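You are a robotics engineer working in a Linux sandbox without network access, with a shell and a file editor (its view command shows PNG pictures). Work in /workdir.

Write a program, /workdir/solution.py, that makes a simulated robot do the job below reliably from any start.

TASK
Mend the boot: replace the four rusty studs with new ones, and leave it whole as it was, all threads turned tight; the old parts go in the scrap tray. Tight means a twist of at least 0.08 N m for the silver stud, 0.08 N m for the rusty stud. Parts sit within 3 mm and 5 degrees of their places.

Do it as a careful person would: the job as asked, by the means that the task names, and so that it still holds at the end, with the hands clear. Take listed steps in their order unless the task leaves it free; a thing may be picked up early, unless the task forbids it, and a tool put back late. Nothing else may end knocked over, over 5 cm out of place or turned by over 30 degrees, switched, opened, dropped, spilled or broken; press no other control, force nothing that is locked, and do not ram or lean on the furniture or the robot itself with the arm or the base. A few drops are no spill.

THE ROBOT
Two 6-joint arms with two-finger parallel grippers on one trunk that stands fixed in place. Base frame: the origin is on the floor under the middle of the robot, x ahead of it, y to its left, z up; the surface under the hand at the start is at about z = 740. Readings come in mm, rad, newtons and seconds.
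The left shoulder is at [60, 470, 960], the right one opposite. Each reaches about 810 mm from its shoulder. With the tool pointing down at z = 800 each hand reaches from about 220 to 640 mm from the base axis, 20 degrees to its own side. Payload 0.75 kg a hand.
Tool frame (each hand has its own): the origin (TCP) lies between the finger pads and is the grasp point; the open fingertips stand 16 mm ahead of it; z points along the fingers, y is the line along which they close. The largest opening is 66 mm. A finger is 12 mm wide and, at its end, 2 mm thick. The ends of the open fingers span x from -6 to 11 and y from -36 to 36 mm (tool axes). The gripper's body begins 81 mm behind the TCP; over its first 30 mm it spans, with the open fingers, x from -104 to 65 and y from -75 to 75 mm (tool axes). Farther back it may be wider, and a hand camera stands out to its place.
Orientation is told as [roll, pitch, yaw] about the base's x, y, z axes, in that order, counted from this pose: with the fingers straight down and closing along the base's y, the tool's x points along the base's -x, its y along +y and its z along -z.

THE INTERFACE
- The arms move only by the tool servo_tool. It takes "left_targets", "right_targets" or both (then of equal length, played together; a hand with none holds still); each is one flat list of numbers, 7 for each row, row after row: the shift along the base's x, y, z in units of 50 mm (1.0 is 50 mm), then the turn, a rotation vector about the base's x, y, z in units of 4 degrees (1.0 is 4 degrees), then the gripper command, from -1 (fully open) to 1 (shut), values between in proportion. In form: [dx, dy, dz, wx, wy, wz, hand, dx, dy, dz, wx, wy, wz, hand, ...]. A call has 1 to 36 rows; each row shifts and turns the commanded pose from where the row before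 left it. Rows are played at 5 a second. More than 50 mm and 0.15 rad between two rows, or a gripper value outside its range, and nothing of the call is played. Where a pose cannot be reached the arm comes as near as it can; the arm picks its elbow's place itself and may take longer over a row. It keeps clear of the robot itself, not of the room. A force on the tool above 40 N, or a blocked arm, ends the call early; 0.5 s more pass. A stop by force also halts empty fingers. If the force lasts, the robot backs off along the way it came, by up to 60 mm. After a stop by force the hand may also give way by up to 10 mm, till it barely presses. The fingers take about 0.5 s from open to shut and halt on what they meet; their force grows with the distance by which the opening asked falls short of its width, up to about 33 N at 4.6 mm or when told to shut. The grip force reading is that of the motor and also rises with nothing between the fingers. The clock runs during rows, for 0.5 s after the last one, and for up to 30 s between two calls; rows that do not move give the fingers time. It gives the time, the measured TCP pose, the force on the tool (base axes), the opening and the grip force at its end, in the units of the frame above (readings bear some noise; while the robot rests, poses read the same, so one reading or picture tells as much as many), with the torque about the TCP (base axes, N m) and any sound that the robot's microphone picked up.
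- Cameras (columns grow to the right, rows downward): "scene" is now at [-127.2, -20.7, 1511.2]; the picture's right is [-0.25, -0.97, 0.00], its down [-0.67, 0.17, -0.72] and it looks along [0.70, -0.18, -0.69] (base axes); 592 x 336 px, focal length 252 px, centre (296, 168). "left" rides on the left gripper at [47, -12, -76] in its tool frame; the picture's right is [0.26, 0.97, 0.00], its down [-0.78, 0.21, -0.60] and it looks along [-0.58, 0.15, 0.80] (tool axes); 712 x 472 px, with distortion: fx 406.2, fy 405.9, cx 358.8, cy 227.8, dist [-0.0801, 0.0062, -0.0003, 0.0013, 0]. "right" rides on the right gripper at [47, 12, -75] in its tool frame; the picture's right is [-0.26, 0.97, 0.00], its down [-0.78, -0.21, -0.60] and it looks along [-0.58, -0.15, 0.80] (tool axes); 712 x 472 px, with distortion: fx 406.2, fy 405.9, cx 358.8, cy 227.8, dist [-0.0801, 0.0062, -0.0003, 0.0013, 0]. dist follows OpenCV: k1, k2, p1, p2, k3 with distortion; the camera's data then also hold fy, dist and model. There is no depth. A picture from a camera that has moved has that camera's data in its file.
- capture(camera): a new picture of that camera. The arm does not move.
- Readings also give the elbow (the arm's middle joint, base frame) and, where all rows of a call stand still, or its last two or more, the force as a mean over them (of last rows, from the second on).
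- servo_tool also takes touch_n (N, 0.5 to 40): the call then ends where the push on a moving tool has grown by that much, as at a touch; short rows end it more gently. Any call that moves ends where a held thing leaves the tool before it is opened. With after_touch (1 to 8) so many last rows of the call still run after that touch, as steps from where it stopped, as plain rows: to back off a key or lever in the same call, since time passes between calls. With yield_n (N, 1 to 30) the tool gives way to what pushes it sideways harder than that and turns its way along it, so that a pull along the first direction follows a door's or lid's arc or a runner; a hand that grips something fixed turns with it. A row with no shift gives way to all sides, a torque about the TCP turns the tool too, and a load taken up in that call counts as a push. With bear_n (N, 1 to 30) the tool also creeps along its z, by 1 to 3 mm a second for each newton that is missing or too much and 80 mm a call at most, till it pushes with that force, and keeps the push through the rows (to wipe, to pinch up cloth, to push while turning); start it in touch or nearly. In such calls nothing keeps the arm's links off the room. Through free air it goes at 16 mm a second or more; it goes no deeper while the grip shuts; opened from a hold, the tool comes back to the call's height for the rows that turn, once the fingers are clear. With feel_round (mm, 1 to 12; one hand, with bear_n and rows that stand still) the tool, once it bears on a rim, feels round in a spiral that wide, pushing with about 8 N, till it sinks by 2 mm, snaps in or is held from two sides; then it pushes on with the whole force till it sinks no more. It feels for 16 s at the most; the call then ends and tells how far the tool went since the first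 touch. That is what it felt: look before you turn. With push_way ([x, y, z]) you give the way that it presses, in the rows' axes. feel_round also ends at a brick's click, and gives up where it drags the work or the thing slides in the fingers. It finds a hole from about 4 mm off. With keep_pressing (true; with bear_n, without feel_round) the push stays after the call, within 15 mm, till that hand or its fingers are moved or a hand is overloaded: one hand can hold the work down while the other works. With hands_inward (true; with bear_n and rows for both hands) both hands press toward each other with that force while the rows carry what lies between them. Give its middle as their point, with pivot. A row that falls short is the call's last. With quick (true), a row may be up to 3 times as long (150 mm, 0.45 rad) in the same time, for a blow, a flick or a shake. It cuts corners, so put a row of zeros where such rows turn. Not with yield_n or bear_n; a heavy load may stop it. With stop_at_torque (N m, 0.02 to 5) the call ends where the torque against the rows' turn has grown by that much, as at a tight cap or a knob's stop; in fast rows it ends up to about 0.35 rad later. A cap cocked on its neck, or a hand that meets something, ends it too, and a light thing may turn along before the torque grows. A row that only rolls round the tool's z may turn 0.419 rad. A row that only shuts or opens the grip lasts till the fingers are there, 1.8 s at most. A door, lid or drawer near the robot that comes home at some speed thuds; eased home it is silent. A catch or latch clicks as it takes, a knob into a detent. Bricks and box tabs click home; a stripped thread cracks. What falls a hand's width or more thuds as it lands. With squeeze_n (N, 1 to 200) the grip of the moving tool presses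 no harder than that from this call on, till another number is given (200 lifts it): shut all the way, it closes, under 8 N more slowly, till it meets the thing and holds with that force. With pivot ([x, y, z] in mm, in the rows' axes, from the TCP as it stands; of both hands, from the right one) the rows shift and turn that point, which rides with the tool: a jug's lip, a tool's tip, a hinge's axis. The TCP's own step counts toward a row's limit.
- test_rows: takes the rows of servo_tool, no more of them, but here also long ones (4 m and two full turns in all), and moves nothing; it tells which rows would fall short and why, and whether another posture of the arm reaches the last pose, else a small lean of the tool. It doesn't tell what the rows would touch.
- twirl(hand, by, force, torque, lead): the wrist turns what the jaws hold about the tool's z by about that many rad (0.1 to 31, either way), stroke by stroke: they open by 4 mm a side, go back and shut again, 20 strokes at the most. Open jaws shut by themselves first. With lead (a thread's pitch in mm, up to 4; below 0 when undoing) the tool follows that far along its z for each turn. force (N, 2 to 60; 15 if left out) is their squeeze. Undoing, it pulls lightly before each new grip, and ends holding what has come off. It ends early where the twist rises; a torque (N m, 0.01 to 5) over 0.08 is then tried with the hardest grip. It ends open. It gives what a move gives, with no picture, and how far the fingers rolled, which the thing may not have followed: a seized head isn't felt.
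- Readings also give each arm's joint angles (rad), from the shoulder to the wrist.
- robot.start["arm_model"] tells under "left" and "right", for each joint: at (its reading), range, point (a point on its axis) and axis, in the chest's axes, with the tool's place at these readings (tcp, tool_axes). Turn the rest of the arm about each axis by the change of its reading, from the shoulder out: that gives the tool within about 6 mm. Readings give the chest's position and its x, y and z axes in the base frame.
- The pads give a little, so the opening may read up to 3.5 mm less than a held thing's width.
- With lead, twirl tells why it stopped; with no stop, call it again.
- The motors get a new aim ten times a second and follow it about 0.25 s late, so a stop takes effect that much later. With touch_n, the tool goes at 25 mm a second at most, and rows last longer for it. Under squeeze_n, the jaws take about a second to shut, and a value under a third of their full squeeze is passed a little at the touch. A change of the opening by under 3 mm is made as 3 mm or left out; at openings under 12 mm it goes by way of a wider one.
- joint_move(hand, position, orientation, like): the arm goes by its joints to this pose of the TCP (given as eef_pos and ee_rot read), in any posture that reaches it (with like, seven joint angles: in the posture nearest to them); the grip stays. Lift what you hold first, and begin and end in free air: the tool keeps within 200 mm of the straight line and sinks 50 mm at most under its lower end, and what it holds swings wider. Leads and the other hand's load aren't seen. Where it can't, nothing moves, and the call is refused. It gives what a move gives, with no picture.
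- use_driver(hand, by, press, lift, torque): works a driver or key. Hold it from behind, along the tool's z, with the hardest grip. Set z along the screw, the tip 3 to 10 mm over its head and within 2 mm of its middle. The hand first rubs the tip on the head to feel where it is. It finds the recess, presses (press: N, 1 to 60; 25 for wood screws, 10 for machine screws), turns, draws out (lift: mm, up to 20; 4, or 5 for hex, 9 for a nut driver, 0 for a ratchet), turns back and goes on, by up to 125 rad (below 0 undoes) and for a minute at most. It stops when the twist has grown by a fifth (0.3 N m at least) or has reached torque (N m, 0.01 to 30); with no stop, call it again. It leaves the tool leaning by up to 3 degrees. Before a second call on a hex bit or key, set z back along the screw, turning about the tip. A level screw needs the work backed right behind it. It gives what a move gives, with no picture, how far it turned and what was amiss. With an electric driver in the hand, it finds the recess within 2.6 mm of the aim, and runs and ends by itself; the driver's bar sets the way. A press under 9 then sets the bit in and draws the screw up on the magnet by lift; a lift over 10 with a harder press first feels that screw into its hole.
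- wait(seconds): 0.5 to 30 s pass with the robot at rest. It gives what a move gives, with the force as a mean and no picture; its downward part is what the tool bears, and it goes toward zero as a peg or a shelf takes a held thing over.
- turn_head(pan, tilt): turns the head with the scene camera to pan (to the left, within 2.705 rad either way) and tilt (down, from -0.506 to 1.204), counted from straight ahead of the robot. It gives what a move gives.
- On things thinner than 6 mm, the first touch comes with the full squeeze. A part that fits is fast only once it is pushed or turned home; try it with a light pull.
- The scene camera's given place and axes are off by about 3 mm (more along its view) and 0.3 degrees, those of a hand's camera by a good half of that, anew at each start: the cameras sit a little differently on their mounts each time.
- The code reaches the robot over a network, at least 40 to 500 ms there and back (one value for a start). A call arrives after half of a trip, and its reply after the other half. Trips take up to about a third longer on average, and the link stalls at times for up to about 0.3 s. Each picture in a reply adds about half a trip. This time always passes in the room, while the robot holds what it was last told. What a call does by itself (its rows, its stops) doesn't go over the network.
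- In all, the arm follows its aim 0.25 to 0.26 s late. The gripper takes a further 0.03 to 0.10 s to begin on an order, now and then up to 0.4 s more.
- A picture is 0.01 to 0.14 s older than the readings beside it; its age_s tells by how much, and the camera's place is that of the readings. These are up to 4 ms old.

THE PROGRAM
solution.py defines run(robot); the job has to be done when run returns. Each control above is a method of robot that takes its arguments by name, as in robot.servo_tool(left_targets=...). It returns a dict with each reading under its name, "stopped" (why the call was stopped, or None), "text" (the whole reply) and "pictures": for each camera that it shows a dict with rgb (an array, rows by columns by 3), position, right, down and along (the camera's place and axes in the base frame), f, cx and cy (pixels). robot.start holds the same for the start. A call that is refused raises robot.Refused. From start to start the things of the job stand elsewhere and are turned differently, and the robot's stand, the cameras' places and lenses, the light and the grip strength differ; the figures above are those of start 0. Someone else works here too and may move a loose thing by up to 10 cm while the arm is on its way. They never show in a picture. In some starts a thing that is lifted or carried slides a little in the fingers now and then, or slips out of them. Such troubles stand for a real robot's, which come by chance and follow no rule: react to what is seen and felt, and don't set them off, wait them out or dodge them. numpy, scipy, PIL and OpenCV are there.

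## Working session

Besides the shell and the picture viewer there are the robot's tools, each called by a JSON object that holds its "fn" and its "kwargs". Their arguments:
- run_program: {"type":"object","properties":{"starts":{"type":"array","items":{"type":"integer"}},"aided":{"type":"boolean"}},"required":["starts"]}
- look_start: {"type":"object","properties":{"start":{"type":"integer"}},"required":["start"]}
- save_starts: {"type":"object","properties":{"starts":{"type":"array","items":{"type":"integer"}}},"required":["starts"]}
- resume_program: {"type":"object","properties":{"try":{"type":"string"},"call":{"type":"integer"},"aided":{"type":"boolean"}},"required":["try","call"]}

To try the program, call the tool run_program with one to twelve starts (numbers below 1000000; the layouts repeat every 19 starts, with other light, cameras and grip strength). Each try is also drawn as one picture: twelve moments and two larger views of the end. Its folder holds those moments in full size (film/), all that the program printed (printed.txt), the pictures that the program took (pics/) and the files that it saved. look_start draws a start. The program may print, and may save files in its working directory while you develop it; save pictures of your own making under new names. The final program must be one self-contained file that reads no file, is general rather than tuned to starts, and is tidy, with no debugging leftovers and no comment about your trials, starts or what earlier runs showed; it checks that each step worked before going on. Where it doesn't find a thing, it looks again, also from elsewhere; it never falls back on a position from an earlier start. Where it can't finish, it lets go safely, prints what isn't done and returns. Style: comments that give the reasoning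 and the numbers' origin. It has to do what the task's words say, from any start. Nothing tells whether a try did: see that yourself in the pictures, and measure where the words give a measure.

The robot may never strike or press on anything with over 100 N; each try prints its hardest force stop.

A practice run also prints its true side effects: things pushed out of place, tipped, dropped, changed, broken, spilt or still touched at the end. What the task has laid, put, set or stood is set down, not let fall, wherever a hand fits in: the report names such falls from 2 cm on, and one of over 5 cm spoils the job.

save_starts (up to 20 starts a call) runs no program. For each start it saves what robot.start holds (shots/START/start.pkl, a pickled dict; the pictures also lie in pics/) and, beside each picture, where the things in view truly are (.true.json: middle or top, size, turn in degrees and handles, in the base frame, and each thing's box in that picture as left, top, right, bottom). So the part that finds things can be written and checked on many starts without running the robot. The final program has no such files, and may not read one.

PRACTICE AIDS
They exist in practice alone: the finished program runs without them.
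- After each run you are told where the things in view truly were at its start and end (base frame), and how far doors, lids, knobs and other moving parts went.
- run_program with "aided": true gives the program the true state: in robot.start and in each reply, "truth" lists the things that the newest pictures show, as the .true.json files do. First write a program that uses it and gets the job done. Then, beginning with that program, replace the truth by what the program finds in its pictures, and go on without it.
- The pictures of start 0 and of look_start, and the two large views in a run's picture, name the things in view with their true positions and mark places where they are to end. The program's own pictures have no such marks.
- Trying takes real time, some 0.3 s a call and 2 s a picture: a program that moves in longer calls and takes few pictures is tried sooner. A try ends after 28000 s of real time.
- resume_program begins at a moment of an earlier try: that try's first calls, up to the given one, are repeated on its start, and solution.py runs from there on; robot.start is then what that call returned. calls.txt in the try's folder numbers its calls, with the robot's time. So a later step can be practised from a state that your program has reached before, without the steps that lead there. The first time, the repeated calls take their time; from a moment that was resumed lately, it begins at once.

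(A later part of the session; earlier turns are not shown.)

```bash
cd /workdir && cat p/10_geometry.py p/20_vision.py
```

```text
"""Replace the four rusty studs of an upturned football boot with the four new ones.

Lengths are in mm, angles in rad; a pose is a 4 x 4 matrix.
"""
import itertools

import cv2
import numpy as np
from scipy.optimize import least_squares
from scipy.spatial.transform import Rotation

# ---------------------------------------------------------------------------- the things
TABLE = 740.0                  # from the task
SOLE = TABLE + 121.0           # heights on the boot's stand, measured in pictures
SEAT = SOLE + 10.0             # the middle of a seated stud's barrel

# Outlines as (radius, height over the barrel's middle), measured in close pictures.
STEM = [(2.5, -9.4), (2.5, -4.0)]
BOSS = [(10.5, -10.0), (10.5, -4.0)]
BARREL = [(9.15, -4.0), (9.15, 4.0), (6.9, 5.5)]
NEW_TIP = [(4.8, 11.6)]
WORN_TIP = [(6.3, 7.8)]
SOCKET = [(10.0, -4.0), (4.4, -4.0), (2.55, -4.0)]     # the boss's top, its brass insert and the hole


class Trouble(Exception):
    """The job cannot go on."""


class Mishap(Exception):
    """A step did not work; after a fresh look it may."""


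class Dropped(Mishap):
    def __init__(self, kind, place):
        super().__init__(f"a {kind} stud has slipped away")
        self.kind, self.place = kind, place


# ---------------------------------------------------------------------------- geometry
UP = np.array([0.0, 0.0, 1.0])
DOWNWARD = np.diag([-1.0, 1.0, -1.0])      # the tool's axes at roll = pitch = yaw = 0
norm, inverse = np.linalg.norm, np.linalg.inv


def unit(v):
    return np.asarray(v, float) / (norm(v, axis=-1, keepdims=True) + 1e-12)


def wrap(angle, period=2 * np.pi):
    return (angle + period / 2) % period - period / 2


def bearing(v):
    return np.arctan2(v[1], v[0])


def direction(tilt, azimuth):
    """Unit vector(s) that lean by tilt from the vertical toward azimuth."""
    tilt, azimuth = np.broadcast_arrays(tilt, azimuth)
    return np.stack([np.sin(tilt) * np.cos(azimuth), np.sin(tilt) * np.sin(azimuth), np.cos(tilt)], -1)


def turn(vector):
    return cv2.Rodrigues(np.asarray(vector, float))[0]


def turn_vector(matrix):
    return Rotation.from_matrix(matrix[:3, :3]).as_rotvec()


def angle_between(a, b):
    return np.arccos(np.clip(a @ b, -1, 1))


def turn_between(a, b):
    return turn(unit(np.cross(a, b)) * angle_between(a, b))


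def about_y(angle):
    c, s = np.cos(angle), np.sin(angle)
    return np.array([[c, 0, s], [0, 1, 0], [-s, 0, c]])


def about_z(angle):
    c, s = np.cos(angle), np.sin(angle)
    return np.array([[c, -s, 0], [s, c, 0], [0, 0, 1]])


def frame(axes, point, inner=(0, 0, 0)):
    """The pose with these axes whose own point `inner` lies at `point`."""
    pose = np.eye(4)
    pose[:3, :3], pose[:3, 3] = axes, point - axes @ inner
    return pose


def carry(pose, points):
    return np.asarray(points, float) @ pose[:3, :3].T + pose[:3, 3]


def shifted(pose, step):
    return frame(pose[:3, :3], pose[:3, 3] + step)


def blend(a, b, share):
    spin = turn_vector(b @ inverse(a))
    return frame(turn(spin * share) @ a[:3, :3], a[:3, 3] + (b - a)[:3, 3] * share)


def attitude(azimuth, tilt, roll=0.0):
    """Tool axes with the fingers leaning toward azimuth; roll 0 has the camera underneath."""
    return about_z(azimuth) @ about_y(-tilt) @ DOWNWARD @ about_z(roll)


def climb(score, guess, spread, rounds=7, count=150):
    """Maximise a score that is too rough for gradients by the cross-entropy method."""
    dice = np.random.default_rng(0)
    guess, cover = np.array(guess, float), np.diag(np.square(spread))
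    for _ in range(rounds):
        root = np.linalg.cholesky(cover + 1e-12 * np.eye(len(guess)))
        trials = guess + dice.standard_normal((count, len(guess))) @ root.T
        steps = trials[np.argsort(-score(trials))[:count // 8]] - guess
        cover = 0.25 * cover + 0.75 * steps.T @ steps / len(steps)
        guess = guess + steps.mean(0)
    return guess, score(guess[None])[0]


# ---------------------------------------------------------------------------- seeing
FINGERTIP = 16.0               # ahead of the TCP, from the task
FULL_GAP = 66.0


def finger_corners(back, side, gap):
    """A finger's cross-section `back` mm behind its end: inner corners first, camera side second.

    The taper was measured from the fingers' outline in the hand cameras."""
    low, high, thick = -1.5 - 0.21 * back, 8.2 + 0.21 * back, 2 + 0.39 * min(back, 52)
    return np.array([[x, side * (gap / 2 + y), FINGERTIP - back] for y in (0, thick) for x in (low, high)])


class View:
    """A hand camera's picture; its place follows the arm's calibration as that gets better."""

    def __init__(self, arm, picture, joints, gap):
        self.arm, self.joints, self.gap, self.rgb = arm, joints, gap, picture["rgb"]
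        self.lens = np.array([[picture["f"], 0, picture["cx"]], [0, picture["fy"], picture["cy"]], [0, 0, 1]])
        self.distortion = np.asarray(picture["dist"], float)
        self.free = np.zeros(self.rgb.shape[:2], np.uint8)      # 1 where no finger is in the way
        self.free[2:-2, 2:-2] = 1
        for side in (-1, 1):
            knuckle = finger_corners(70, side, gap) + [[0, 0, 0], [10, 0, 0]] * 2
            for part in ([finger_corners(0, side, gap), finger_corners(52, side, gap)],
                         [finger_corners(50, side, gap), knuckle]):
                hull = cv2.convexHull(np.int32(self.pixels(np.vstack(part), arm.mount)))
                cv2.fillConvexPoly(self.free, hull, 0)
                cv2.polylines(self.free, [hull], True, 0, 8)
        # Colours are told by ratios, which hold in light and shade; sheen pales them toward 1.
        self.smooth = cv2.GaussianBlur(self.rgb.astype(np.float32), (0, 0), 1)
        r, g, b = cv2.split(self.smooth)
        self.rust = self.free * ((r > 1.2 * g) & (g > 1.25 * b) & (g > 0.42 * r) & (r > b + 14))
        self.green = self.free * ((g > 1.13 * r + 3) & (g > 1.08 * b))
        self.red = self.free * ((r > 1.45 * g + 6) & (g - b < 0.33 * (r - b)))

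    @property
    def tool(self):
        return self.arm.true_pose(self.joints)

    @property
    def camera(self):
        return self.tool @ self.arm.mount

    def pixels(self, points, camera=None):
        camera = self.camera if camera is None else camera
        seen = (points - camera[:3, 3]) @ camera[:3, :3]
        x, y = (seen[..., i] / np.maximum(seen[..., 2], 1) for i in (0, 1))
        k1, k2, p1, p2 = self.distortion[:4]
        rr = np.minimum(x * x + y * y, 4)
        scale = 1 + k1 * rr + k2 * rr * rr + 2 * (p1 * y + p2 * x)
        return np.stack([x * scale + p2 * rr, y * scale + p1 * rr], -1) @ self.lens[:2, :2] + self.lens[:2, 2]

    def on_level(self, pixels, height):
        """Where the rays through these pixels meet a level plane."""
        flat = cv2.undistortPoints(np.asarray(pixels, float).reshape(-1, 1, 2), self.lens, self.distortion)
        camera = self.camera
        rays = np.c_[flat[:, 0], np.ones(len(flat))] @ camera[:3, :3].T
        return camera[:3, 3] + rays * (height - camera[2, 3]) / np.minimum(rays[:, 2:], -0.01)

    def shows(self, point, radius=10.0):
        """The share of a ball round the point that lies in the picture and beside the fingers."""
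        spots = point + radius * np.vstack([np.eye(3), -np.eye(3), np.zeros(3)]) @ self.camera[:3, :3].T
        return sample(self.free, self.pixels(spots)[None], cv2.INTER_NEAREST).mean()


def sample(image, pixels, method=cv2.INTER_LINEAR):
    return cv2.remap(image, pixels.astype(np.float32), None, method)


def fit_mount(view):
    """The camera's true place on the hand, from where the dark fingers show in its picture."""
    share = np.linspace(0.1, 0.9, 16)[:, None]
    points, outward = [], []
    for side in (-1, 1):
        end, root = finger_corners(0, side, view.gap), finger_corners(33, side, view.gap)
        for a, b in ((root[3], end[3]), (end[1], end[0]), (end[0], root[0])):
            along = unit(np.diff(view.pixels(np.array([a, b]), view.arm.mount), axis=0)[0])
            points.append(a + share * (b - a))
            outward += [side * np.array([-along[1], along[0]])] * len(share)
    points, outward, step = np.vstack(points), np.array(outward), np.zeros(3)
    for blur in (5.0, 2.0, 1.0):
        grey = cv2.GaussianBlur(view.rgb.astype(np.float32).mean(2), (0, 0), blur)

        def contrast(steps):
            edge = view.pixels(points - steps[:, None], view.arm.mount)
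            rise = sample(grey, edge + blur * outward) - sample(grey, edge - blur * outward)
            return np.sqrt(np.maximum(rise, 0)).mean(1)
        step = climb(contrast, step, [0.4 * blur] * 3, rounds=10)[0]
    return shifted(view.arm.mount, step)


class Shape:
    """The visible edges of a turned part, tabulated by the angle between its axis and the eye."""
    STEP, SAMPLES = np.radians(3), 96

    def __init__(self, outline, faint):
        radii, heights = np.array(outline).T
        self.rims = np.vstack([r * direction(np.pi / 2, np.arange(12) * np.pi / 6) + h * UP for r, h in outline])
        self.points, self.tangents, self.length = [], [], []
        for angle in np.arange(61) * self.STEP:
            eye = direction(angle, 0)
            points, tangents = self.edges(outline, faint, eye)
            ray = points[:, None] + np.arange(0.5, 24, 0.75)[:, None] * eye
            solid = np.interp(ray[..., 2], heights + np.arange(len(radii)) * 1e-6, radii, 0, 0)
            hidden = (norm(ray[..., :2], axis=-1) < solid - 0.03).any(1)
            run = np.cumsum(norm(np.cross(tangents, eye), axis=1) * ~hidden)
            chosen = np.searchsorted(run, (np.arange(self.SAMPLES) + 0.5) / self.SAMPLES * run[-1])
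            self.points.append(points[chosen])
            self.tangents.append(unit(tangents[chosen]))
            self.length.append(run[-1])
        self.points, self.tangents, self.length = map(np.float32, (self.points, self.tangents, self.length))

    @staticmethod
    def edges(outline, faint, eye):
        """Points on the rims and flanks, with tangents as long as the piece each stands for."""
        points, tangents = [], []
        for index, (radius, height) in enumerate(outline):
            angles = np.linspace(0, 2 * np.pi, int(12 * radius), endpoint=False)
            points.append(radius * direction(np.pi / 2, angles) + height * UP)
            weight = radius * angles[1] * (0.5 if index in faint else 1)
            tangents.append(weight * direction(np.pi / 2, angles + np.pi / 2))
        share = (np.arange(12)[:, None] + 0.5) / 12
        for (r0, h0), (r1, h1) in zip(outline, outline[1:]):
            cosine = (r1 - r0) * eye[2] / ((h1 - h0) * eye[0] + 1e-9)
            if abs(cosine) < 1 and h1 > h0:
                for side in (-1, 1):
                    out = direction(np.pi / 2, side * np.arccos(cosine))
                    a, b = out * r0 + h0 * UP, out * r1 + h1 * UP
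                    points.append(a + share * (b - a))
                    tangents.append(np.tile((b - a) / 12, (12, 1)))
        return np.vstack(points), np.vstack(tangents)


# Hollow corners give weaker edges than rims do, so they count half.
LOOSE = {"new": Shape(STEM + BARREL + NEW_TIP, (1, 4)), "rusty": Shape(STEM + BARREL + WORN_TIP, (1, 4, 5))}
SEATED = {"new": Shape(BOSS + BARREL + NEW_TIP, (1, 4)), "rusty": Shape(BOSS + BARREL + WORN_TIP, (1, 4, 5)),
          "empty": Shape(SOCKET, (0,))}


class Patch:
    """The part of a picture round one point, as a field of edge directions.

    Bright steel mirrors its surroundings and has no colour of its own, so studs are matched by
    the direction of edges alone, whichever side is the darker."""
    SCALE = 4                  # pixels per mm

    def __init__(self, view, point, reach=9.0, in_hand=False):
        """Covers a stud up to `reach` off the point. In the hand, the tool's axes are used."""
        self.view, camera = view, view.arm.mount if in_hand else view.camera
        self.middle = int(13 + reach) * self.SCALE
        self.eye, self.distance = camera[:3, 3], norm(point - camera[:3, 3])
        ahead = unit(point - self.eye)
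        right = unit(np.cross(camera[:3, 1], ahead))
        self.axes = np.c_[right, np.cross(ahead, right), ahead]
        steps = np.arange(-self.middle, self.middle + 1) / self.SCALE
        pixels = view.pixels(point + np.dstack(np.meshgrid(steps, steps)) @ self.axes.T[:2], camera)
        self.rgb = sample(view.rgb, pixels, cv2.INTER_CUBIC)
        self.free = sample(view.free, pixels, cv2.INTER_NEAREST) | in_hand
        grain = float(self.distance / view.lens[0, 0] * self.SCALE)     # one camera pixel, in ours
        light = cv2.GaussianBlur(np.log(self.rgb.astype(np.float32) + 25), (0, 0), max(0.7 * grain, 0.9))
        gx, gy = (cv2.Scharr(light, -1, *order, scale=grain / 32) for order in ((1, 0), (0, 1)))
        power = (gx * gx + gy * gy).mean(2) + 0.012 ** 2                # the cameras' noise
        level = np.sqrt(power * cv2.GaussianBlur(power, (0, 0), 2 * max(grain, 1.3)))
        self.sharp = np.dstack([(gx * gx - gy * gy).mean(2), (2 * gx * gy).mean(2)]) * (self.free / level)[..., None]
        self.sharp -= cv2.blur(self.sharp, (20 * self.SCALE,) * 2)      # so that parallel lines cancel out
        self.soft = cv2.GaussianBlur(self.sharp, (0, 0), 0.55 * self.SCALE)

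    def outline(self, shape, centres, axes):
        centres, axes = np.float32((centres - self.eye) @ self.axes), np.float32(axes @ self.axes)
        eye = -centres / norm(centres, axis=1, keepdims=True)
        row = np.rint(np.arccos(np.clip((eye * axes).sum(1), -1, 1)) / shape.STEP).astype(int)
        across = np.float32(unit(np.cross(axes, eye) + 1e-7))
        own = np.stack([np.cross(across, axes), across, axes], 1)
        points, tangents = shape.points[row] @ own + centres[:, None], shape.tangents[row] @ own
        flat = points[..., :2] / points[..., 2:]
        pixels = flat * float(self.distance * self.SCALE) + self.middle
        return pixels, tangents[..., :2] - flat * tangents[..., 2:], shape.length[row]

    def score(self, shape, centres, axes, soft=False):
        """How well each pose of the shape agrees: about 0 by chance, 0.5 to 1.3 when right."""
        pixels, tangents, length = self.outline(shape, *np.broadcast_arrays(centres, axes))
        field = sample(self.soft if soft else self.sharp, pixels)
        tx, ty = tangents[..., 0], tangents[..., 1]
        agreement = (field[..., 0] * (ty * ty - tx * tx) - field[..., 1] * 2 * tx * ty) / (tx * tx + ty * ty + 1e-6)
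        return agreement.mean(1) * np.sqrt(length / 110)


def spot(view, shape, guess, reach=5.0, axis=UP):
    """Find a shape of known axis near the guess in one picture; gives its middle and the score."""
    patch = Patch(view, guess, reach + 3)
    steps = np.arange(-reach, reach + 0.1, 0.5)
    trials = guess + np.dstack(np.meshgrid(steps, steps)).reshape(-1, 2) @ patch.axes.T[:2]
    best = trials[np.argmax(patch.score(shape, trials, axis, soft=True))]
    step, score = climb(lambda x: patch.score(shape, best + x @ patch.axes.T, axis), np.zeros(3), [0.3, 0.3, 2.0])
    return best + patch.axes @ step, score


def blobs(mask, least=12):
    """The connected parts of a mask, each as an array of its pixels."""
    count, labels, stats, _ = cv2.connectedComponentsWithStats(mask.astype(np.uint8))
    return [np.argwhere(labels[y:y + h, x:x + w] == index)[:, ::-1] + [x, y]
            for index, (x, y, w, h, area) in enumerate(stats) if index and area >= least]
```

```bash
cd /workdir && cat p/30_arm.py p/35_room.py
```

```text
# ---------------------------------------------------------------------------- the arms
# Link lengths as robot.start["arm_model"] gives them; its third joint is a dummy.
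UPPER_ARM, FOREARM, HAND = np.array([60.0, 0.0, 300.0]), 300.0, 199.7
KINK = np.arctan2(UPPER_ARM[0], UPPER_ARM[2])


class Arm:
    """One arm, moved in true poses: its readings are corrected by what its camera has shown."""

    def __init__(self, robot, side):
        self.robot, self.side, self.reply = robot, side, robot.start
        model = robot.start["arm_model"][side]
        self.shoulder = np.round(np.add(model["point"][1], robot.start["chest position"]))
        self.low, self.high = np.delete(model["range"], 2, 0).T
        self.sense = np.array([1, 1, 1, 1, 1, 1] if side == "right" else [-1, 1, 1, -1, 1, -1])
        self.offsets, self.rise = np.zeros(6), 0.0              # true minus read: joints, height
        self.given_mount = inverse(self.read_pose()) @ self.camera_pose(robot.start["pictures"][side])
        self.mount = self.given_mount
        self.trim = np.zeros((2, 6))            # what lead() has lately missed, going back and forth
        self.command, self.in_step = self.joints + self.lead(self.joints, np.zeros(6)), False
        self.opening, self.held = FULL_GAP, None                # held: a loose stud, in the tool's axes

    # ---- kinematics
    def forward(self, joints):
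        q = joints * self.sense
        upper = about_z(q[0]) @ about_y(q[1])
        fore = upper @ about_y(q[2])
        hand = fore @ about_z(q[3]) @ about_y(q[4]) @ about_z(q[5])
        return frame(hand, self.shoulder + upper @ UPPER_ARM + fore[:, 2] * FOREARM + hand[:, 2] * HAND)

    def backward(self, pose):
        """Joint angles for a pose, elbow up and wrist unflipped, whatever their limits."""
        wrist, upper = pose[:3, 3] - pose[:3, 2] * HAND - self.shoulder, norm(UPPER_ARM)
        bend = np.arccos(np.clip((wrist @ wrist - upper ** 2 - FOREARM ** 2) / (2 * upper * FOREARM), -1, 1))
        lean = np.arctan2(norm(wrist[:2]), wrist[2]) - np.arctan2(FOREARM * np.sin(bend), upper + FOREARM * np.cos(bend))
        rest = (about_z(bearing(wrist)) @ about_y(lean + bend)).T @ pose[:3, :3]
        return self.sense * [bearing(wrist), lean - KINK, bend + KINK, bearing(rest[:, 2]),
                             np.arccos(np.clip(rest[2, 2], -1, 1)), np.arctan2(rest[2, 1], -rest[2, 0])]

    def true_pose(self, joints):
        return shifted(self.forward(joints + self.offsets), self.rise * UP)

    def joints_for(self, pose):
        return self.backward(shifted(pose, -self.rise * UP)) - self.offsets

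    def room(self, pose, bend=0.55):
        """How far (rad) the pose is from the nearest limit; below 0 it is out of reach.

        With the elbow bent by less than `bend` the readings stray by up to 15 mm, and with a
        nearly straight wrist the two rolls swing about."""
        joints = self.joints_for(pose)
        return min((joints - self.low).min() - 0.03, (self.high - joints).min() - 0.03,
                   joints[2] - KINK - bend, joints[4] - 0.2)

    # ---- readings
    def reading(self, name):
        return np.asarray(self.reply[f"{self.side}_{name}"], float)

    def read_pose(self):
        return frame(Rotation.from_euler("xyz", self.reading("ee_rot")).as_matrix() @ DOWNWARD, self.reading("eef_pos"))

    @staticmethod
    def camera_pose(picture):
        axes = np.array([picture["right"], picture["down"], picture["along"]]).T
        return frame(turn(turn_vector(axes)), np.asarray(picture["position"], float))

    @property
    def joints(self):
        return self.backward(self.read_pose())

    @property
    def pose(self):
        return self.true_pose(self.joints)

    @property
    def gap(self):
        return float(self.reading("finger_gap"))

    @property
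    def push(self):
        """The upward force on the tool, good to 1 N: the shoulder's friction hardly shows in its torque."""
        lever = (self.reading("eef_pos") - self.shoulder) / 1000
        torque = np.cross(lever, self.reading("wrist_force")) + self.reading("wrist_torque")
        return torque @ np.cross(lever, UP) / (lever[:2] @ lever[:2])

    def look(self):
        picture = self.robot.capture(camera=self.side)["pictures"][self.side]
        return View(self, picture, self.backward(self.camera_pose(picture) @ inverse(self.given_mount)), self.gap)

    # ---- moving
    def lead(self, q, heading):
        """How far the command must lie beyond the angles q to bring the soft joints there.

        Sag and friction (mrad) were fitted to free moves; both grow with the weight on a joint."""
        fore = np.sin(q[1] + q[2])
        hand = fore * np.cos(q[4]) + np.cos(q[1] + q[2]) * np.sin(q[4]) * np.cos(q[3])
        shoulder, elbow = 0.5 * np.sin(q[1] + KINK) + 0.4 * fore + 0.1 * hand, 0.75 * fore + 0.25 * hand
        sag = np.array([0, 28 * shoulder, 11 * elbow, -15 * fore * np.sin(q[3]) * np.sin(q[4]), 9 * hand, 0])
        friction = np.array([2.5, 21 * abs(shoulder), 7 * elbow, 2.5, 4, 2.5])
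        trim = np.where(heading > 0, self.trim[1], self.trim[0])
        return (friction * heading - sag) / 1000 + trim * abs(heading)

    def get_in_step(self):
        """Rows are steps from the commanded pose, which is only roughly known at first and after a
        stop; an error in it makes the hand wobble as it rolls. joint_move sets it outright."""
        if not self.in_step:
            self.command = np.clip(self.command, self.low + 0.15, self.high - [0.15, 0.02, 0.15, 0.15, 0.15, 0.15])
            pose = self.forward(self.command)
            self.reply = self.robot.joint_move(
                hand=self.side, position=pose[:3, 3].tolist(), like=np.insert(self.command, 2, 0).tolist(),
                orientation=Rotation.from_matrix(pose[:3, :3] @ DOWNWARD).as_euler("xyz").tolist())
            self.in_step = not self.reply["stopped"]

    def send(self, commands, **options):
        """Play commanded joint angles as rows of servo_tool; says whether stop_at_torque ended them."""
        rows, last, grip = [], self.forward(self.command), 1 - 2 * self.opening / FULL_GAP
        for command in commands:
            pose = self.forward(command)
            step, spin = (pose - last)[:3, 3], turn_vector(pose @ inverse(last))
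            parts = int(max(norm(step) / 48, norm(spin) / 0.145) / (3 if options.get("quick") else 1)) + 1
            rows += [[*step / parts / 50, *np.degrees(spin) / parts / 4, grip]] * parts
            last = pose
        self.command = commands[-1]
        for first in range(0, len(rows), 36):
            targets = {f"{self.side}_targets": np.ravel(rows[first:first + 36]).tolist()}
            self.reply = self.robot.servo_tool(**targets, **options)
            stopped = self.reply["stopped"]
            if stopped:
                self.command, self.in_step = self.joints, False
            if self.held and (self.gap < 10 or "left the tool" in (stopped or "")):
                kind, self.held = self.held.kind, None
                raise Dropped(kind, self.pose[:3, 3])
            if stopped:
                if "stop_at_torque" in options and "torque" in stopped:
                    return True
                raise Mishap(stopped)
        return False

    def follow(self, path, rest=1, learn=0.35, **options):
        """Go through these joint angles, leading each command across its joint's friction band.

        `learn` is the share of the final miss that goes into the trim; 0 for moves in contact."""
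        last, command, heading, commands = self.joints, self.command, np.zeros(6), []
        for joints in path:
            # Turning a joint back for less than the 1.5 mrad by which every move scatters only adds noise.
            moves = (abs(joints - last) > 0.0015) | ((joints - last) * heading > 0)
            heading, last = np.where(moves, np.sign(joints - last), heading), np.where(moves, joints, last)
            command = np.where(heading != 0, last + self.lead(last, heading), command)
            commands.append(command)
        stopped = self.send(commands + commands[-1:] * rest, **options)
        note_lag(self, last, heading, learn and not stopped, path)
        if not stopped:
            miss = learn * np.clip(last - self.joints, -0.015, 0.015)
            self.trim = np.clip(self.trim + miss * [heading < 0, heading > 0], -0.04, 0.04)
        return stopped

    def move(self, goal, speed=12.0, **options):
        """Go straight to the goal at `speed` mm a row at the most."""
        start = self.pose
        rows = max(norm((goal - start)[:3, 3]) / speed, norm(turn_vector(goal @ inverse(start))) / 0.1)
        return self.follow([self.joints_for(blend(start, goal, share)) for share in eased(rows)], **options)

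    def swing(self, start, goal):
        """Joint angles from one pose to another, evenly in the joints and so never out of reach."""
        a, b = self.joints_for(start), self.joints_for(goal)
        return [a + (b - a) * share for share in eased(max(abs(b - a) / [0.08, 0.08, 0.11, 0.18, 0.18, 0.3]))]

    def settle(self, goal, within=1.0, tries=4):
        """Correct until the fingertips are at the goal; gives what is left of the miss."""
        for attempt in range(tries + 1):
            miss = norm(carry(self.pose, FINGERTIP * UP) - carry(goal, FINGERTIP * UP))
            if miss < within or attempt == tries:
                return miss
            self.follow([self.joints_for(goal)], learn=0.5)

    def feel(self, way, force, step=2.0):
        """Go up (way > 0) or down by the shoulder alone; says whether that force was met on the way."""
        start, tip = self.joints, carry(self.pose, FINGERTIP * UP)
        heading, lever = np.array([0, -np.sign(way), 0, 0, 0, 0]), norm((tip - self.shoulder)[:2])
        for far in np.arange(1, 3 + (abs(way) + 2 * force) // step) * step:    # the arm gives up to 2 mm a newton
            goal = start + heading * far / lever
            self.send([np.where(heading, goal + self.lead(goal, heading), self.command)] * 2)
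            gone = carry(self.pose, FINGERTIP * UP) - tip
            note("  feel", far, gone, self.push, self.gap)
            if self.push * heading[1] > force:
                return True
            if gone[2] / way > 1:
                break
        return False

    def ease_off(self):
        """Take the strain out of all joints: command the middle of their friction bands."""
        self.send([self.joints + self.lead(self.joints, np.zeros(6))])

    def grip(self, opening, **options):
        """Move the fingers alone; a row that does only that lasts till they are there."""
        self.opening = opening
        self.send([self.command], **options)
        return self.gap


def eased(rows):
    """Shares of a way that is `rows` long at full speed, with a gentle start and end."""
    steps = np.r_[0.25, 0.6, np.ones(int(max(rows - 0.7, 0))), 0.6, 0.25] if rows > 0.5 else np.ones(2)
    return np.cumsum(steps) / steps.sum()


# ---------------------------------------------------------------------------- keeping clear
def box(centre, yaw, half_length, half_width, top):
    """An obstacle that stands on the table."""
    return [centre[0], centre[1], yaw, half_length, half_width, top]


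def lattice(x, y, z, step=18):
    return np.array(list(itertools.product(*(np.linspace(a, b, int((b - a) / step) + 2) for a, b in (x, y, z)))))


# Crossbar, hand camera, the bracket opposite it, and the wrist; from the task and from pictures.
BODY = np.vstack([lattice((-25, 33), (-75, 75), (-110, -81), 30), lattice((30, 65), (-30, 30), (-100, -72), 30),
                  lattice((-104, -55), (-23, 23), (-130, -85), 30), lattice((-35, 35), (-35, 35), (-230, -130), 50)])


def finger_points(gap):
    corners = np.array([finger_corners(back, side, gap) for side in (-1, 1) for back in (0, 5, 11, 18, 28, 40, 52, 66)])
    return np.vstack([corners.reshape(-1, 3), corners[:, :2].mean(1), corners[:, 2:].mean(1)])


def distances(points, boxes):
    """Each point's distance from the table or the nearest box; below 0 inside."""
    least = points[..., 2] - TABLE
    for x, y, yaw, half_length, half_width, top in boxes:
        own = (points - [x, y, top]) @ about_z(yaw)
        outside = np.array([abs(own[..., 0]) - half_length, abs(own[..., 1]) - half_width, own[..., 2]])
        least = np.minimum(least, norm(np.maximum(outside, 0), axis=0) + np.minimum(outside.max(0), 0))
    return least


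def clearance(points, boxes):
    return distances(points, boxes).min(-1)


def travel(arm, goal, boxes, margin=25.0, rest=2):
    """Swing to the goal by the lowest way that keeps the margin, or what the two ends leave of it."""
    arm.get_in_step()
    start, hand = arm.pose, np.vstack([finger_points(max(arm.gap, arm.opening)), BODY])
    need = min(margin, *(clearance(carry(end, hand), boxes) - 2 for end in (start, goal)))
    for height in min(start[2, 3], goal[2, 3]) + np.arange(0, 300, 25):
        ends = [shifted(end, max(height - end[2, 3], 0) * UP) for end in (start, goal)]
        stops = [start] + ends + [goal]
        path = [q for a, b in zip(stops, stops[1:]) if not np.allclose(a, b) for q in arm.swing(a, b)]
        if all(clearance(carry(arm.true_pose(q), hand), boxes) >= need for q in path):
            return arm.follow(path or [arm.joints], rest=rest, quick=True)
    raise Mishap("no free way for the arm")


def viewpoint(arm, target, distance, tilt=0.0, roll=0.0, side=0.0):
    """The tool pose whose camera looks at the target, tilted further where the reach needs it."""
    ray = unit([0, -0.4, 1]) if arm.held else UP       # shut fingers leave only the picture's top free
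    for more in np.arange(0, 1.0, 0.1):
        outward = bearing(target - arm.shoulder)
        axes = turn(direction(np.pi / 2, outward) * side) @ attitude(outward, tilt + more, roll)
        pose = frame(axes, target, carry(arm.mount, distance * ray))
        if arm.room(pose, bend=0.7) > 0:
            return pose
    return None


def look_at(arm, target, boxes, distance, *angles):
    """A picture of the target, from farther off where the hand needs room; None if out of reach."""
    hand = np.vstack([finger_points(FULL_GAP), BODY])
    for more in range(0, 200, 20):
        pose = viewpoint(arm, target, distance + more, *angles)
        if pose is not None and clearance(carry(pose, hand), boxes) > 0.15 * distance:
            travel(arm, pose, boxes)
            if not arm.held and arm.opening < FULL_GAP:
                arm.grip(FULL_GAP)
            return arm.look()
    return None
```

```bash
cd /workdir && cat p/40_calib.py p/45_table.py p/50_boot.py
```

```text
# ---------------------------------------------------------------------------- calibration
class Survey:
    """Fits an arm's joint offsets, and the places of some marks of known height, to their pixels."""
    # How far each offset (rad) and the height (mm) may be off; the task names 2 to 6 degrees in all.
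    # The waist's offset only turns this arm's whole map, so it is left alone.
    DOUBT = np.array([0.0, 0.006, 0.006, 0.07, 0.07, 0.07, 5.0])

    def __init__(self, arm, marks):
        self.arm, self.marks, self.sightings = arm, np.array(marks), []

    def add(self, view, indices, pixels):
        if len(indices):
            self.sightings.append((view, list(indices), np.array(pixels)))

    def match(self, view, pixels):
        """Pair fresh pixels with the marks by the common shift that brings most of them together."""
        if len(pixels) < 2:
            return
        apart = view.on_level(pixels, self.marks[0, 2])[:, None] - self.marks
        shift = max(apart.reshape(-1, 3), key=lambda s: (norm(apart - s, axis=2) < 15).sum() - norm(s) / 40)
        found, indices = np.nonzero(norm(apart - shift, axis=2) < 15)
        if len(found) >= 2:
            self.add(view, indices, np.array(pixels)[found])

    def solve(self):
        """Gives the typical miss in pixels."""
        def misses(x):
            self.arm.offsets, self.arm.rise = x[:6] * self.DOUBT[:6], x[6] * self.DOUBT[6]
            self.marks[:, :2] = before + x[7:].reshape(-1, 2)
            seen = [(view.pixels(self.marks[indices]) - pixels).ravel() for view, indices, pixels in self.sightings]
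            return np.concatenate([0.5 * x[:7], 0.001 * x[7:]] + seen)
        before = self.marks[:, :2].copy()
        guess = np.r_[np.r_[self.arm.offsets, self.arm.rise] / (self.DOUBT + 1e-12), np.zeros(before.size)]
        best = least_squares(misses, guess, loss="soft_l1", max_nfev=30, ftol=1e-4, x_scale=1).x
        return np.median(abs(misses(best)[len(best):]))


ANYTHING = [box((550, -200), 0, 330, 800, SEAT + 25)]      # nothing on the table stands higher
TRUNK = box((0, 0), 0, 185, 650, TABLE + 85)               # the beam that carries both arms

# (distance, tilt, roll, side lean): pictures from all round, so that every wrist joint's offset shows.
ROUND_TRIP = ((220, -0.4, 0.5, 0), (200, -0.1, 1.5, 0.3), (230, 0.3, 2.6, 0), (220, 0.2, 0, 0.3),
              (200, -0.2, -0.6, -0.3), (200, 0.1, -1.6, -0.3), (240, 0.4, -2.6, 0))


def calibrate(view, find_marks, height, boxes):
    """Calibrate an arm on the marks that this first view shows; gives the marks and all views."""
    arm, views, spots = view.arm, [view], find_marks(view)
    survey = Survey(arm, view.on_level(spots, height))
    survey.match(view, spots)
    for station in ROUND_TRIP:
        view = look_at(arm, survey.marks.mean(0), boxes, *station)
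        if view is not None:
            views.append(view)
            survey.match(view, find_marks(view))
            survey.solve()
    arm.mount = np.median([fit_mount(view) for view in views], axis=0)
    miss = survey.solve()
    note("calibrate", arm.side, miss, np.degrees(arm.offsets), arm.rise, survey.marks[:, :2], [len(s[1]) for s in survey.sightings])
    return survey.marks, views


def rust_spots(view, height):
    """Pixels at the middle of each stud-sized patch of rust at this height."""
    spots, eye = [], view.camera[:3, 3]
    for blob in blobs(cv2.morphologyEx(view.rust, cv2.MORPH_CLOSE, np.ones((3, 3))), 40):
        point = view.on_level(blob.mean(0), height)[0]
        scale = (point - eye) @ view.camera[:3, 2] / view.lens[0, 0]
        short, long = 4 * scale * np.sqrt(np.linalg.eigvalsh(np.cov(blob.T)))
        if short > 11 and long < 28 and view.shows(point, 11) > 0.9:
            spots.append(blob.mean(0))
    return spots


# ---------------------------------------------------------------------------- block and tray
PLATE = TABLE + 18.0           # top of the block's green plate


def plate_holes(view):
    """Pixels at the middle of each small dark spot that has green all round it."""
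    green = view.smooth[..., 1]
    usual, spots = cv2.medianBlur(view.rgb[..., 1], 41), []
    for blob in blobs(green < 0.55 * usual, 4):
        if np.ptp(blob, axis=0).max() < 30:
            mask = np.zeros(green.shape, np.uint8)
            mask[blob[:, 1], blob[:, 0]] = 1
            inner, outer = (cv2.dilate(mask, None, iterations=n) > 0 for n in (2, 4))
            if view.green[outer & ~inner].mean() > 0.97:
                darkness = np.clip(0.9 - green[inner] / np.median(green[outer & ~inner]), 1e-6, 0.6)
                spots.append(darkness @ np.argwhere(inner)[:, ::-1] / darkness.sum())
    return spots


class Square:
    """A square thing of one colour on the table, followed in whatever pictures show it."""

    def __init__(self, mask, half, bottom, top):
        self.mask, self.half, self.levels = mask, half, np.linspace(top, bottom, 3)
        self.place = None          # x, y, yaw

    @property
    def pose(self):
        return frame(about_z(self.place[2]), np.r_[self.place[:2], self.levels[0]])

    def cover(self, places, rays):
        """For each place and ray: 1 where the ray meets the thing, 0 where it passes."""
        x, y, yaw = np.float32(places).T[..., None, None]
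        dx, dy, c, s = rays[..., 0] - x, rays[..., 1] - y, np.cos(yaw), np.sin(yaw)
        return np.clip((self.half - np.maximum(abs(dx * c + dy * s), abs(dy * c - dx * s)).min(1)) / 4 + 0.5, 0, 1)

    def silhouette(self, view, middle):
        """The colour near the middle, with the gaps filled that labels and studs leave in it."""
        mask = cv2.morphologyEx(self.mask(view), cv2.MORPH_OPEN, np.ones((5, 5)))
        parts = [b for b in blobs(mask, 200) if norm(view.on_level(b.mean(0), middle[2]) - middle) < 2.2 * self.half]
        return cv2.fillConvexPoly(0 * mask, cv2.convexHull(np.vstack(parts)), 1) if parts else 0 * mask

    def update(self, views):
        """Gives the share of the thing that the best view showed, or 0 if it was not recognised."""
        patches = [view.on_level(cv2.convexHull(blob), self.levels[0]) for view in views for blob in blobs(self.mask(view), 200)]
        shapes = [cv2.minAreaRect(np.float32(points[:, :2])) for points in patches]
        shapes = [shape for shape in shapes if min(shape[1]) > 0.5 * self.half and 1.1 < max(shape[1]) / self.half < 3.2]
        if not shapes:
            return 0.0
        middle, _, degrees = max(shapes, key=lambda shape: np.prod(shape[1]))
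        spots = np.r_[middle, self.levels[0]] + np.random.default_rng(0).uniform(-2.2, 2.2, (3000, 3)) * [self.half, self.half, 0]
        rays, signs = [], []
        for view in views:
            pixels = view.pixels(spots)
            pixels = pixels[sample(view.free, pixels[None], cv2.INTER_NEAREST)[0] > 0]
            if len(pixels):
                rays.append([view.on_level(pixels, level) for level in self.levels])
                signs.append(2.0 * sample(self.silhouette(view, spots.mean(0)), pixels[None], cv2.INTER_NEAREST)[0] - 1)
        rays, signs = np.float32(np.hstack(rays)), np.float32(np.hstack(signs))
        guesses = [np.r_[middle, np.radians(degrees)]] + [self.place] * (self.place is not None)

        def score(places):
            # Where only one side shows, the slight pull toward the last place settles the rest.
            return self.cover(places, rays) @ signs / (1 + (signs > 0).sum()) - 3e-4 * norm((places - guesses[-1])[:, :2], axis=1)
        place, best = max((climb(score, guess, [10, 10, 0.15], 9, 64) for guess in guesses), key=lambda fit: fit[1])
        share = max(view.shows(np.r_[place[:2], self.levels[0]], self.half) for view in views)
        note("  square", self.half, place, best, share)
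        if best < 0.8 or share < 0.5:
            return 0.0
        place[2] = guesses[-1][2] + wrap(place[2] - guesses[-1][2], np.pi / 2)
        self.place = place
        return share

    def agrees(self, view):
        """Whether the colour near the hand shows where it is expected, and only there."""
        pixels = np.argwhere(view.free[::8, ::8])[:, ::-1] * 8
        rays = np.array([view.on_level(pixels, level) for level in self.levels])
        near = norm(rays[0] - view.tool[:3, 3], axis=1) < 200
        expected, seen = self.cover([self.place], rays)[0][near] > 0.5, self.mask(view)[tuple(pixels[near].T[::-1])] > 0
        note("  agrees", (expected ^ seen).sum(), (expected | seen).sum())
        return (expected ^ seen).sum() < 0.3 * (expected | seen).sum() + 60

    def find(self, arm, places, boxes):
        """Look where it was last, then at the places; gives a view that shows most of it."""
        for attempt in range(2 * len(places) + 2):
            known = self.place is not None and (attempt < 2 or attempt % 2)
            target = np.r_[(self.place if known else places[attempt // 2 % len(places)])[:2], self.levels[0]]
            view = look_at(arm, target, boxes, 340 if arm.held else 270, 0.1 if arm.held else -0.3, (0, 0.7, -0.7)[attempt % 3])
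            if view is not None and self.update([view]) > (0.5 if arm.held else 0.8):
                return view
        raise Trouble(f"the {type(self).__name__.lower()} was not found")


class Tray(Square):
    FLOOR, RIM = TABLE + 4.0, TABLE + 30.0

    def __init__(self):
        super().__init__(lambda view: view.red, 65.0, TABLE, self.RIM)
        self.contents = []             # rusty studs, in the tray's own axes

    def holds(self, stud):
        return abs(carry(inverse(self.pose), stud.centre)[:2]).max() < 60 and stud.centre[2] < self.RIM

    def boxes(self):
        if self.place is None:
            return []
        walls = [box(self.pose[:3, 3] + 63 * direction(np.pi / 2, way), way, 2.5, 65, self.RIM)
                 for way in self.place[2] + np.arange(4) * np.pi / 2]
        return walls + [box(self.place, self.place[2], 63, 63, self.FLOOR)]


class Block(Square):
    """The block is followed by its green plate. The wood stands out by 15 mm, and by 25 at the label."""
    WOOD = TABLE + 8.0

    def __init__(self):
        super().__init__(lambda view: view.green, 50.0, self.WOOD, PLATE)
        self.label = np.zeros(3)       # votes for the way in which the label lies

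    def update(self, views):
        share = super().update(views)
        for view, way in itertools.product(views if share else [], np.arange(4) * np.pi / 2):
            strip = carry(self.pose, lattice((61, 61), (-45, 45), (-10, -10), 3) @ about_z(way).T)
            red, green, blue = (sample(channel * view.free, view.pixels(strip)[None]) for channel in cv2.split(view.smooth))
            white = (blue > 0.8 * np.maximum(red, green)) & (green > 0.7 * np.median(view.rgb[view.free > 0]))
            self.label += white.mean() * direction(np.pi / 2, self.place[2] + way)
        return share

    def boxes(self):
        if self.place is None:
            return []
        yaw = bearing(self.label) + wrap(self.place[2] - bearing(self.label), np.pi / 2)
        return [box(self.place, yaw, 50, 50, PLATE), box(self.pose[:3, 3] + 5 * direction(np.pi / 2, yaw), yaw, 70, 65, self.WOOD)]


# ---------------------------------------------------------------------------- the boot
def seated_rust(view):
    """Rust spots that also have a seated stud's outline."""
    found = []
    for pixel in rust_spots(view, SEAT + 2):
        point = view.on_level(pixel, SEAT + 2)[0]
        nearer = unit(view.camera[:3, 3] - point)
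        if max(spot(view, SEATED["rusty"], point + nearer * step)[1] for step in (-15, 0, 15)) > 0.7:
            found.append(pixel)
    return found


class Boot:
    """Finds the boot and calibrates the right arm on its four rusty studs."""

    def __init__(self, arm):
        self.arm = arm
        view, pixels = self.search()
        marks, views = calibrate(view, lambda v: pixels if v is view else rust_spots(v, SEAT + 2), SEAT + 2, ANYTHING)
        survey = Survey(arm, marks - 2 * UP)
        for view in views:                     # outlines are sharper marks than patches of colour
            found = {i: spot(view, SEATED["rusty"], mark) for i, mark in enumerate(survey.marks) if view.shows(mark) > 0.9}
            good = [i for i in found if found[i][1] > 0.75]
            survey.add(view, good, [view.pixels(found[i][0]) for i in good])
        miss = survey.solve()
        note("boot", miss, np.degrees(arm.offsets), arm.rise, survey.marks[:, :2], [len(s[1]) for s in survey.sightings])
        self.seats = [Seat(arm, mark) for mark in survey.marks]

    def search(self):
        arm = self.arm
        view = arm.look()
        places = [arm.shoulder + direction(np.pi / 2, way) * far for far in (480, 330, 620) for way in (0.5, 1.0, 0.0)]
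        for attempt in range(14):
            pixels = seated_rust(view)
            if len(pixels) == 4 and attempt:
                return view, pixels
            near = len(pixels) and attempt % 3 < 2
            target = view.on_level(pixels, SEAT).mean(0) if near else np.r_[places[attempt % len(places)][:2], SEAT]
            view = look_at(arm, target, ANYTHING, 290, -0.3, 0.4 * (attempt % 3 - 1)) or view
        raise Trouble("the boot's four rusty studs were not found")

    @property
    def homes(self):
        return np.array([seat.home for seat in self.seats])

    def boxes(self):
        """Stand, boot and studs. The nearest pair is the heel's; the sound studs mirror the other two."""
        homes = self.homes
        a, b = min(itertools.combinations(homes, 2), key=lambda pair: norm(pair[0] - pair[1]))
        heel, along = (a + b) / 2, unit(homes.mean(0) - (a + b) / 2)
        middle, yaw = heel + 90 * along, bearing(along)
        sound = [2 * (heel + along * ((home - heel) @ along)) - home for home in homes if norm(home - heel) > 50]
        return ([box(middle, yaw, 125, 77, TABLE + 7), box(middle, yaw, 130, 53, SOLE)]
                + [box(home, yaw, 10, 10, SEAT + 12) for home in sound]
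                + [box(seat.home, yaw, 10, 10, SEAT + (-4 if seat.kind == "empty" else 12)) for seat in self.seats])

    def locate(self):
        """Find the boot again from above: it creeps under the strokes, and it may have been moved."""
        middle = self.homes.mean(0)
        for attempt in range(10):
            target = middle + 90 * (attempt > 1) * direction(np.pi / 2, 2.4 * attempt)
            view = look_at(self.arm, target, self.boxes() + [TRUNK], 280, -0.3, (0, 0.6, -0.6)[attempt % 3])
            if view is None:
                continue
            homes = self.match(view, 225 if attempt else 135)
            scores = [spot(view, SEATED[seat.kind], home + seat.height * UP)[1] for seat, home in zip(self.seats, homes)]
            note("locate", np.array(scores), (homes - self.homes)[:, :2].round())
            if sorted(scores)[1] > 0.5:
                for seat, home in zip(self.seats, homes):
                    seat.centre[:2] = home[:2]
                return scores
        raise Trouble("the boot was not found again")

    def match(self, view, reach):
        """The places of the four seats, shifted and turned together, that fit the picture best."""
        homes, step = self.homes, 1.5
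        middle, line = homes.mean(0), np.arange(-reach, reach, step)
        grid = middle + np.dstack([*np.meshgrid(line, line, indexing="ij"), np.zeros((len(line),) * 2)])
        maps = {seat.kind: np.zeros(grid.shape[:2]) for seat in self.seats}
        for i, j in itertools.product(range(0, len(line), 10), repeat=2):
            cell = grid[i:i + 10, j:j + 10].reshape(-1, 3)
            if view.shows(cell.mean(0)):
                patch = Patch(view, cell.mean(0), 7)
                for kind, scores in maps.items():
                    scores[i:i + 10, j:j + 10] = patch.score(SEATED[kind], cell, UP, soft=True).reshape(10, 10)
        maps = {kind: scores + cv2.dilate(scores, None) for kind, scores in maps.items()}

        def best_shift(yaw):
            spokes = (homes - middle) @ about_z(yaw).T
            total = sum(np.roll(maps[seat.kind], -np.rint(spoke[:2] / step).astype(int), (0, 1))
                        for seat, spoke in zip(self.seats, spokes))
            return total.max(), grid.reshape(-1, 3)[total.argmax()] + spokes
        return max(map(best_shift, np.arange(-1.2, 1.2, 0.01)), key=lambda fit: fit[0])[1]
```

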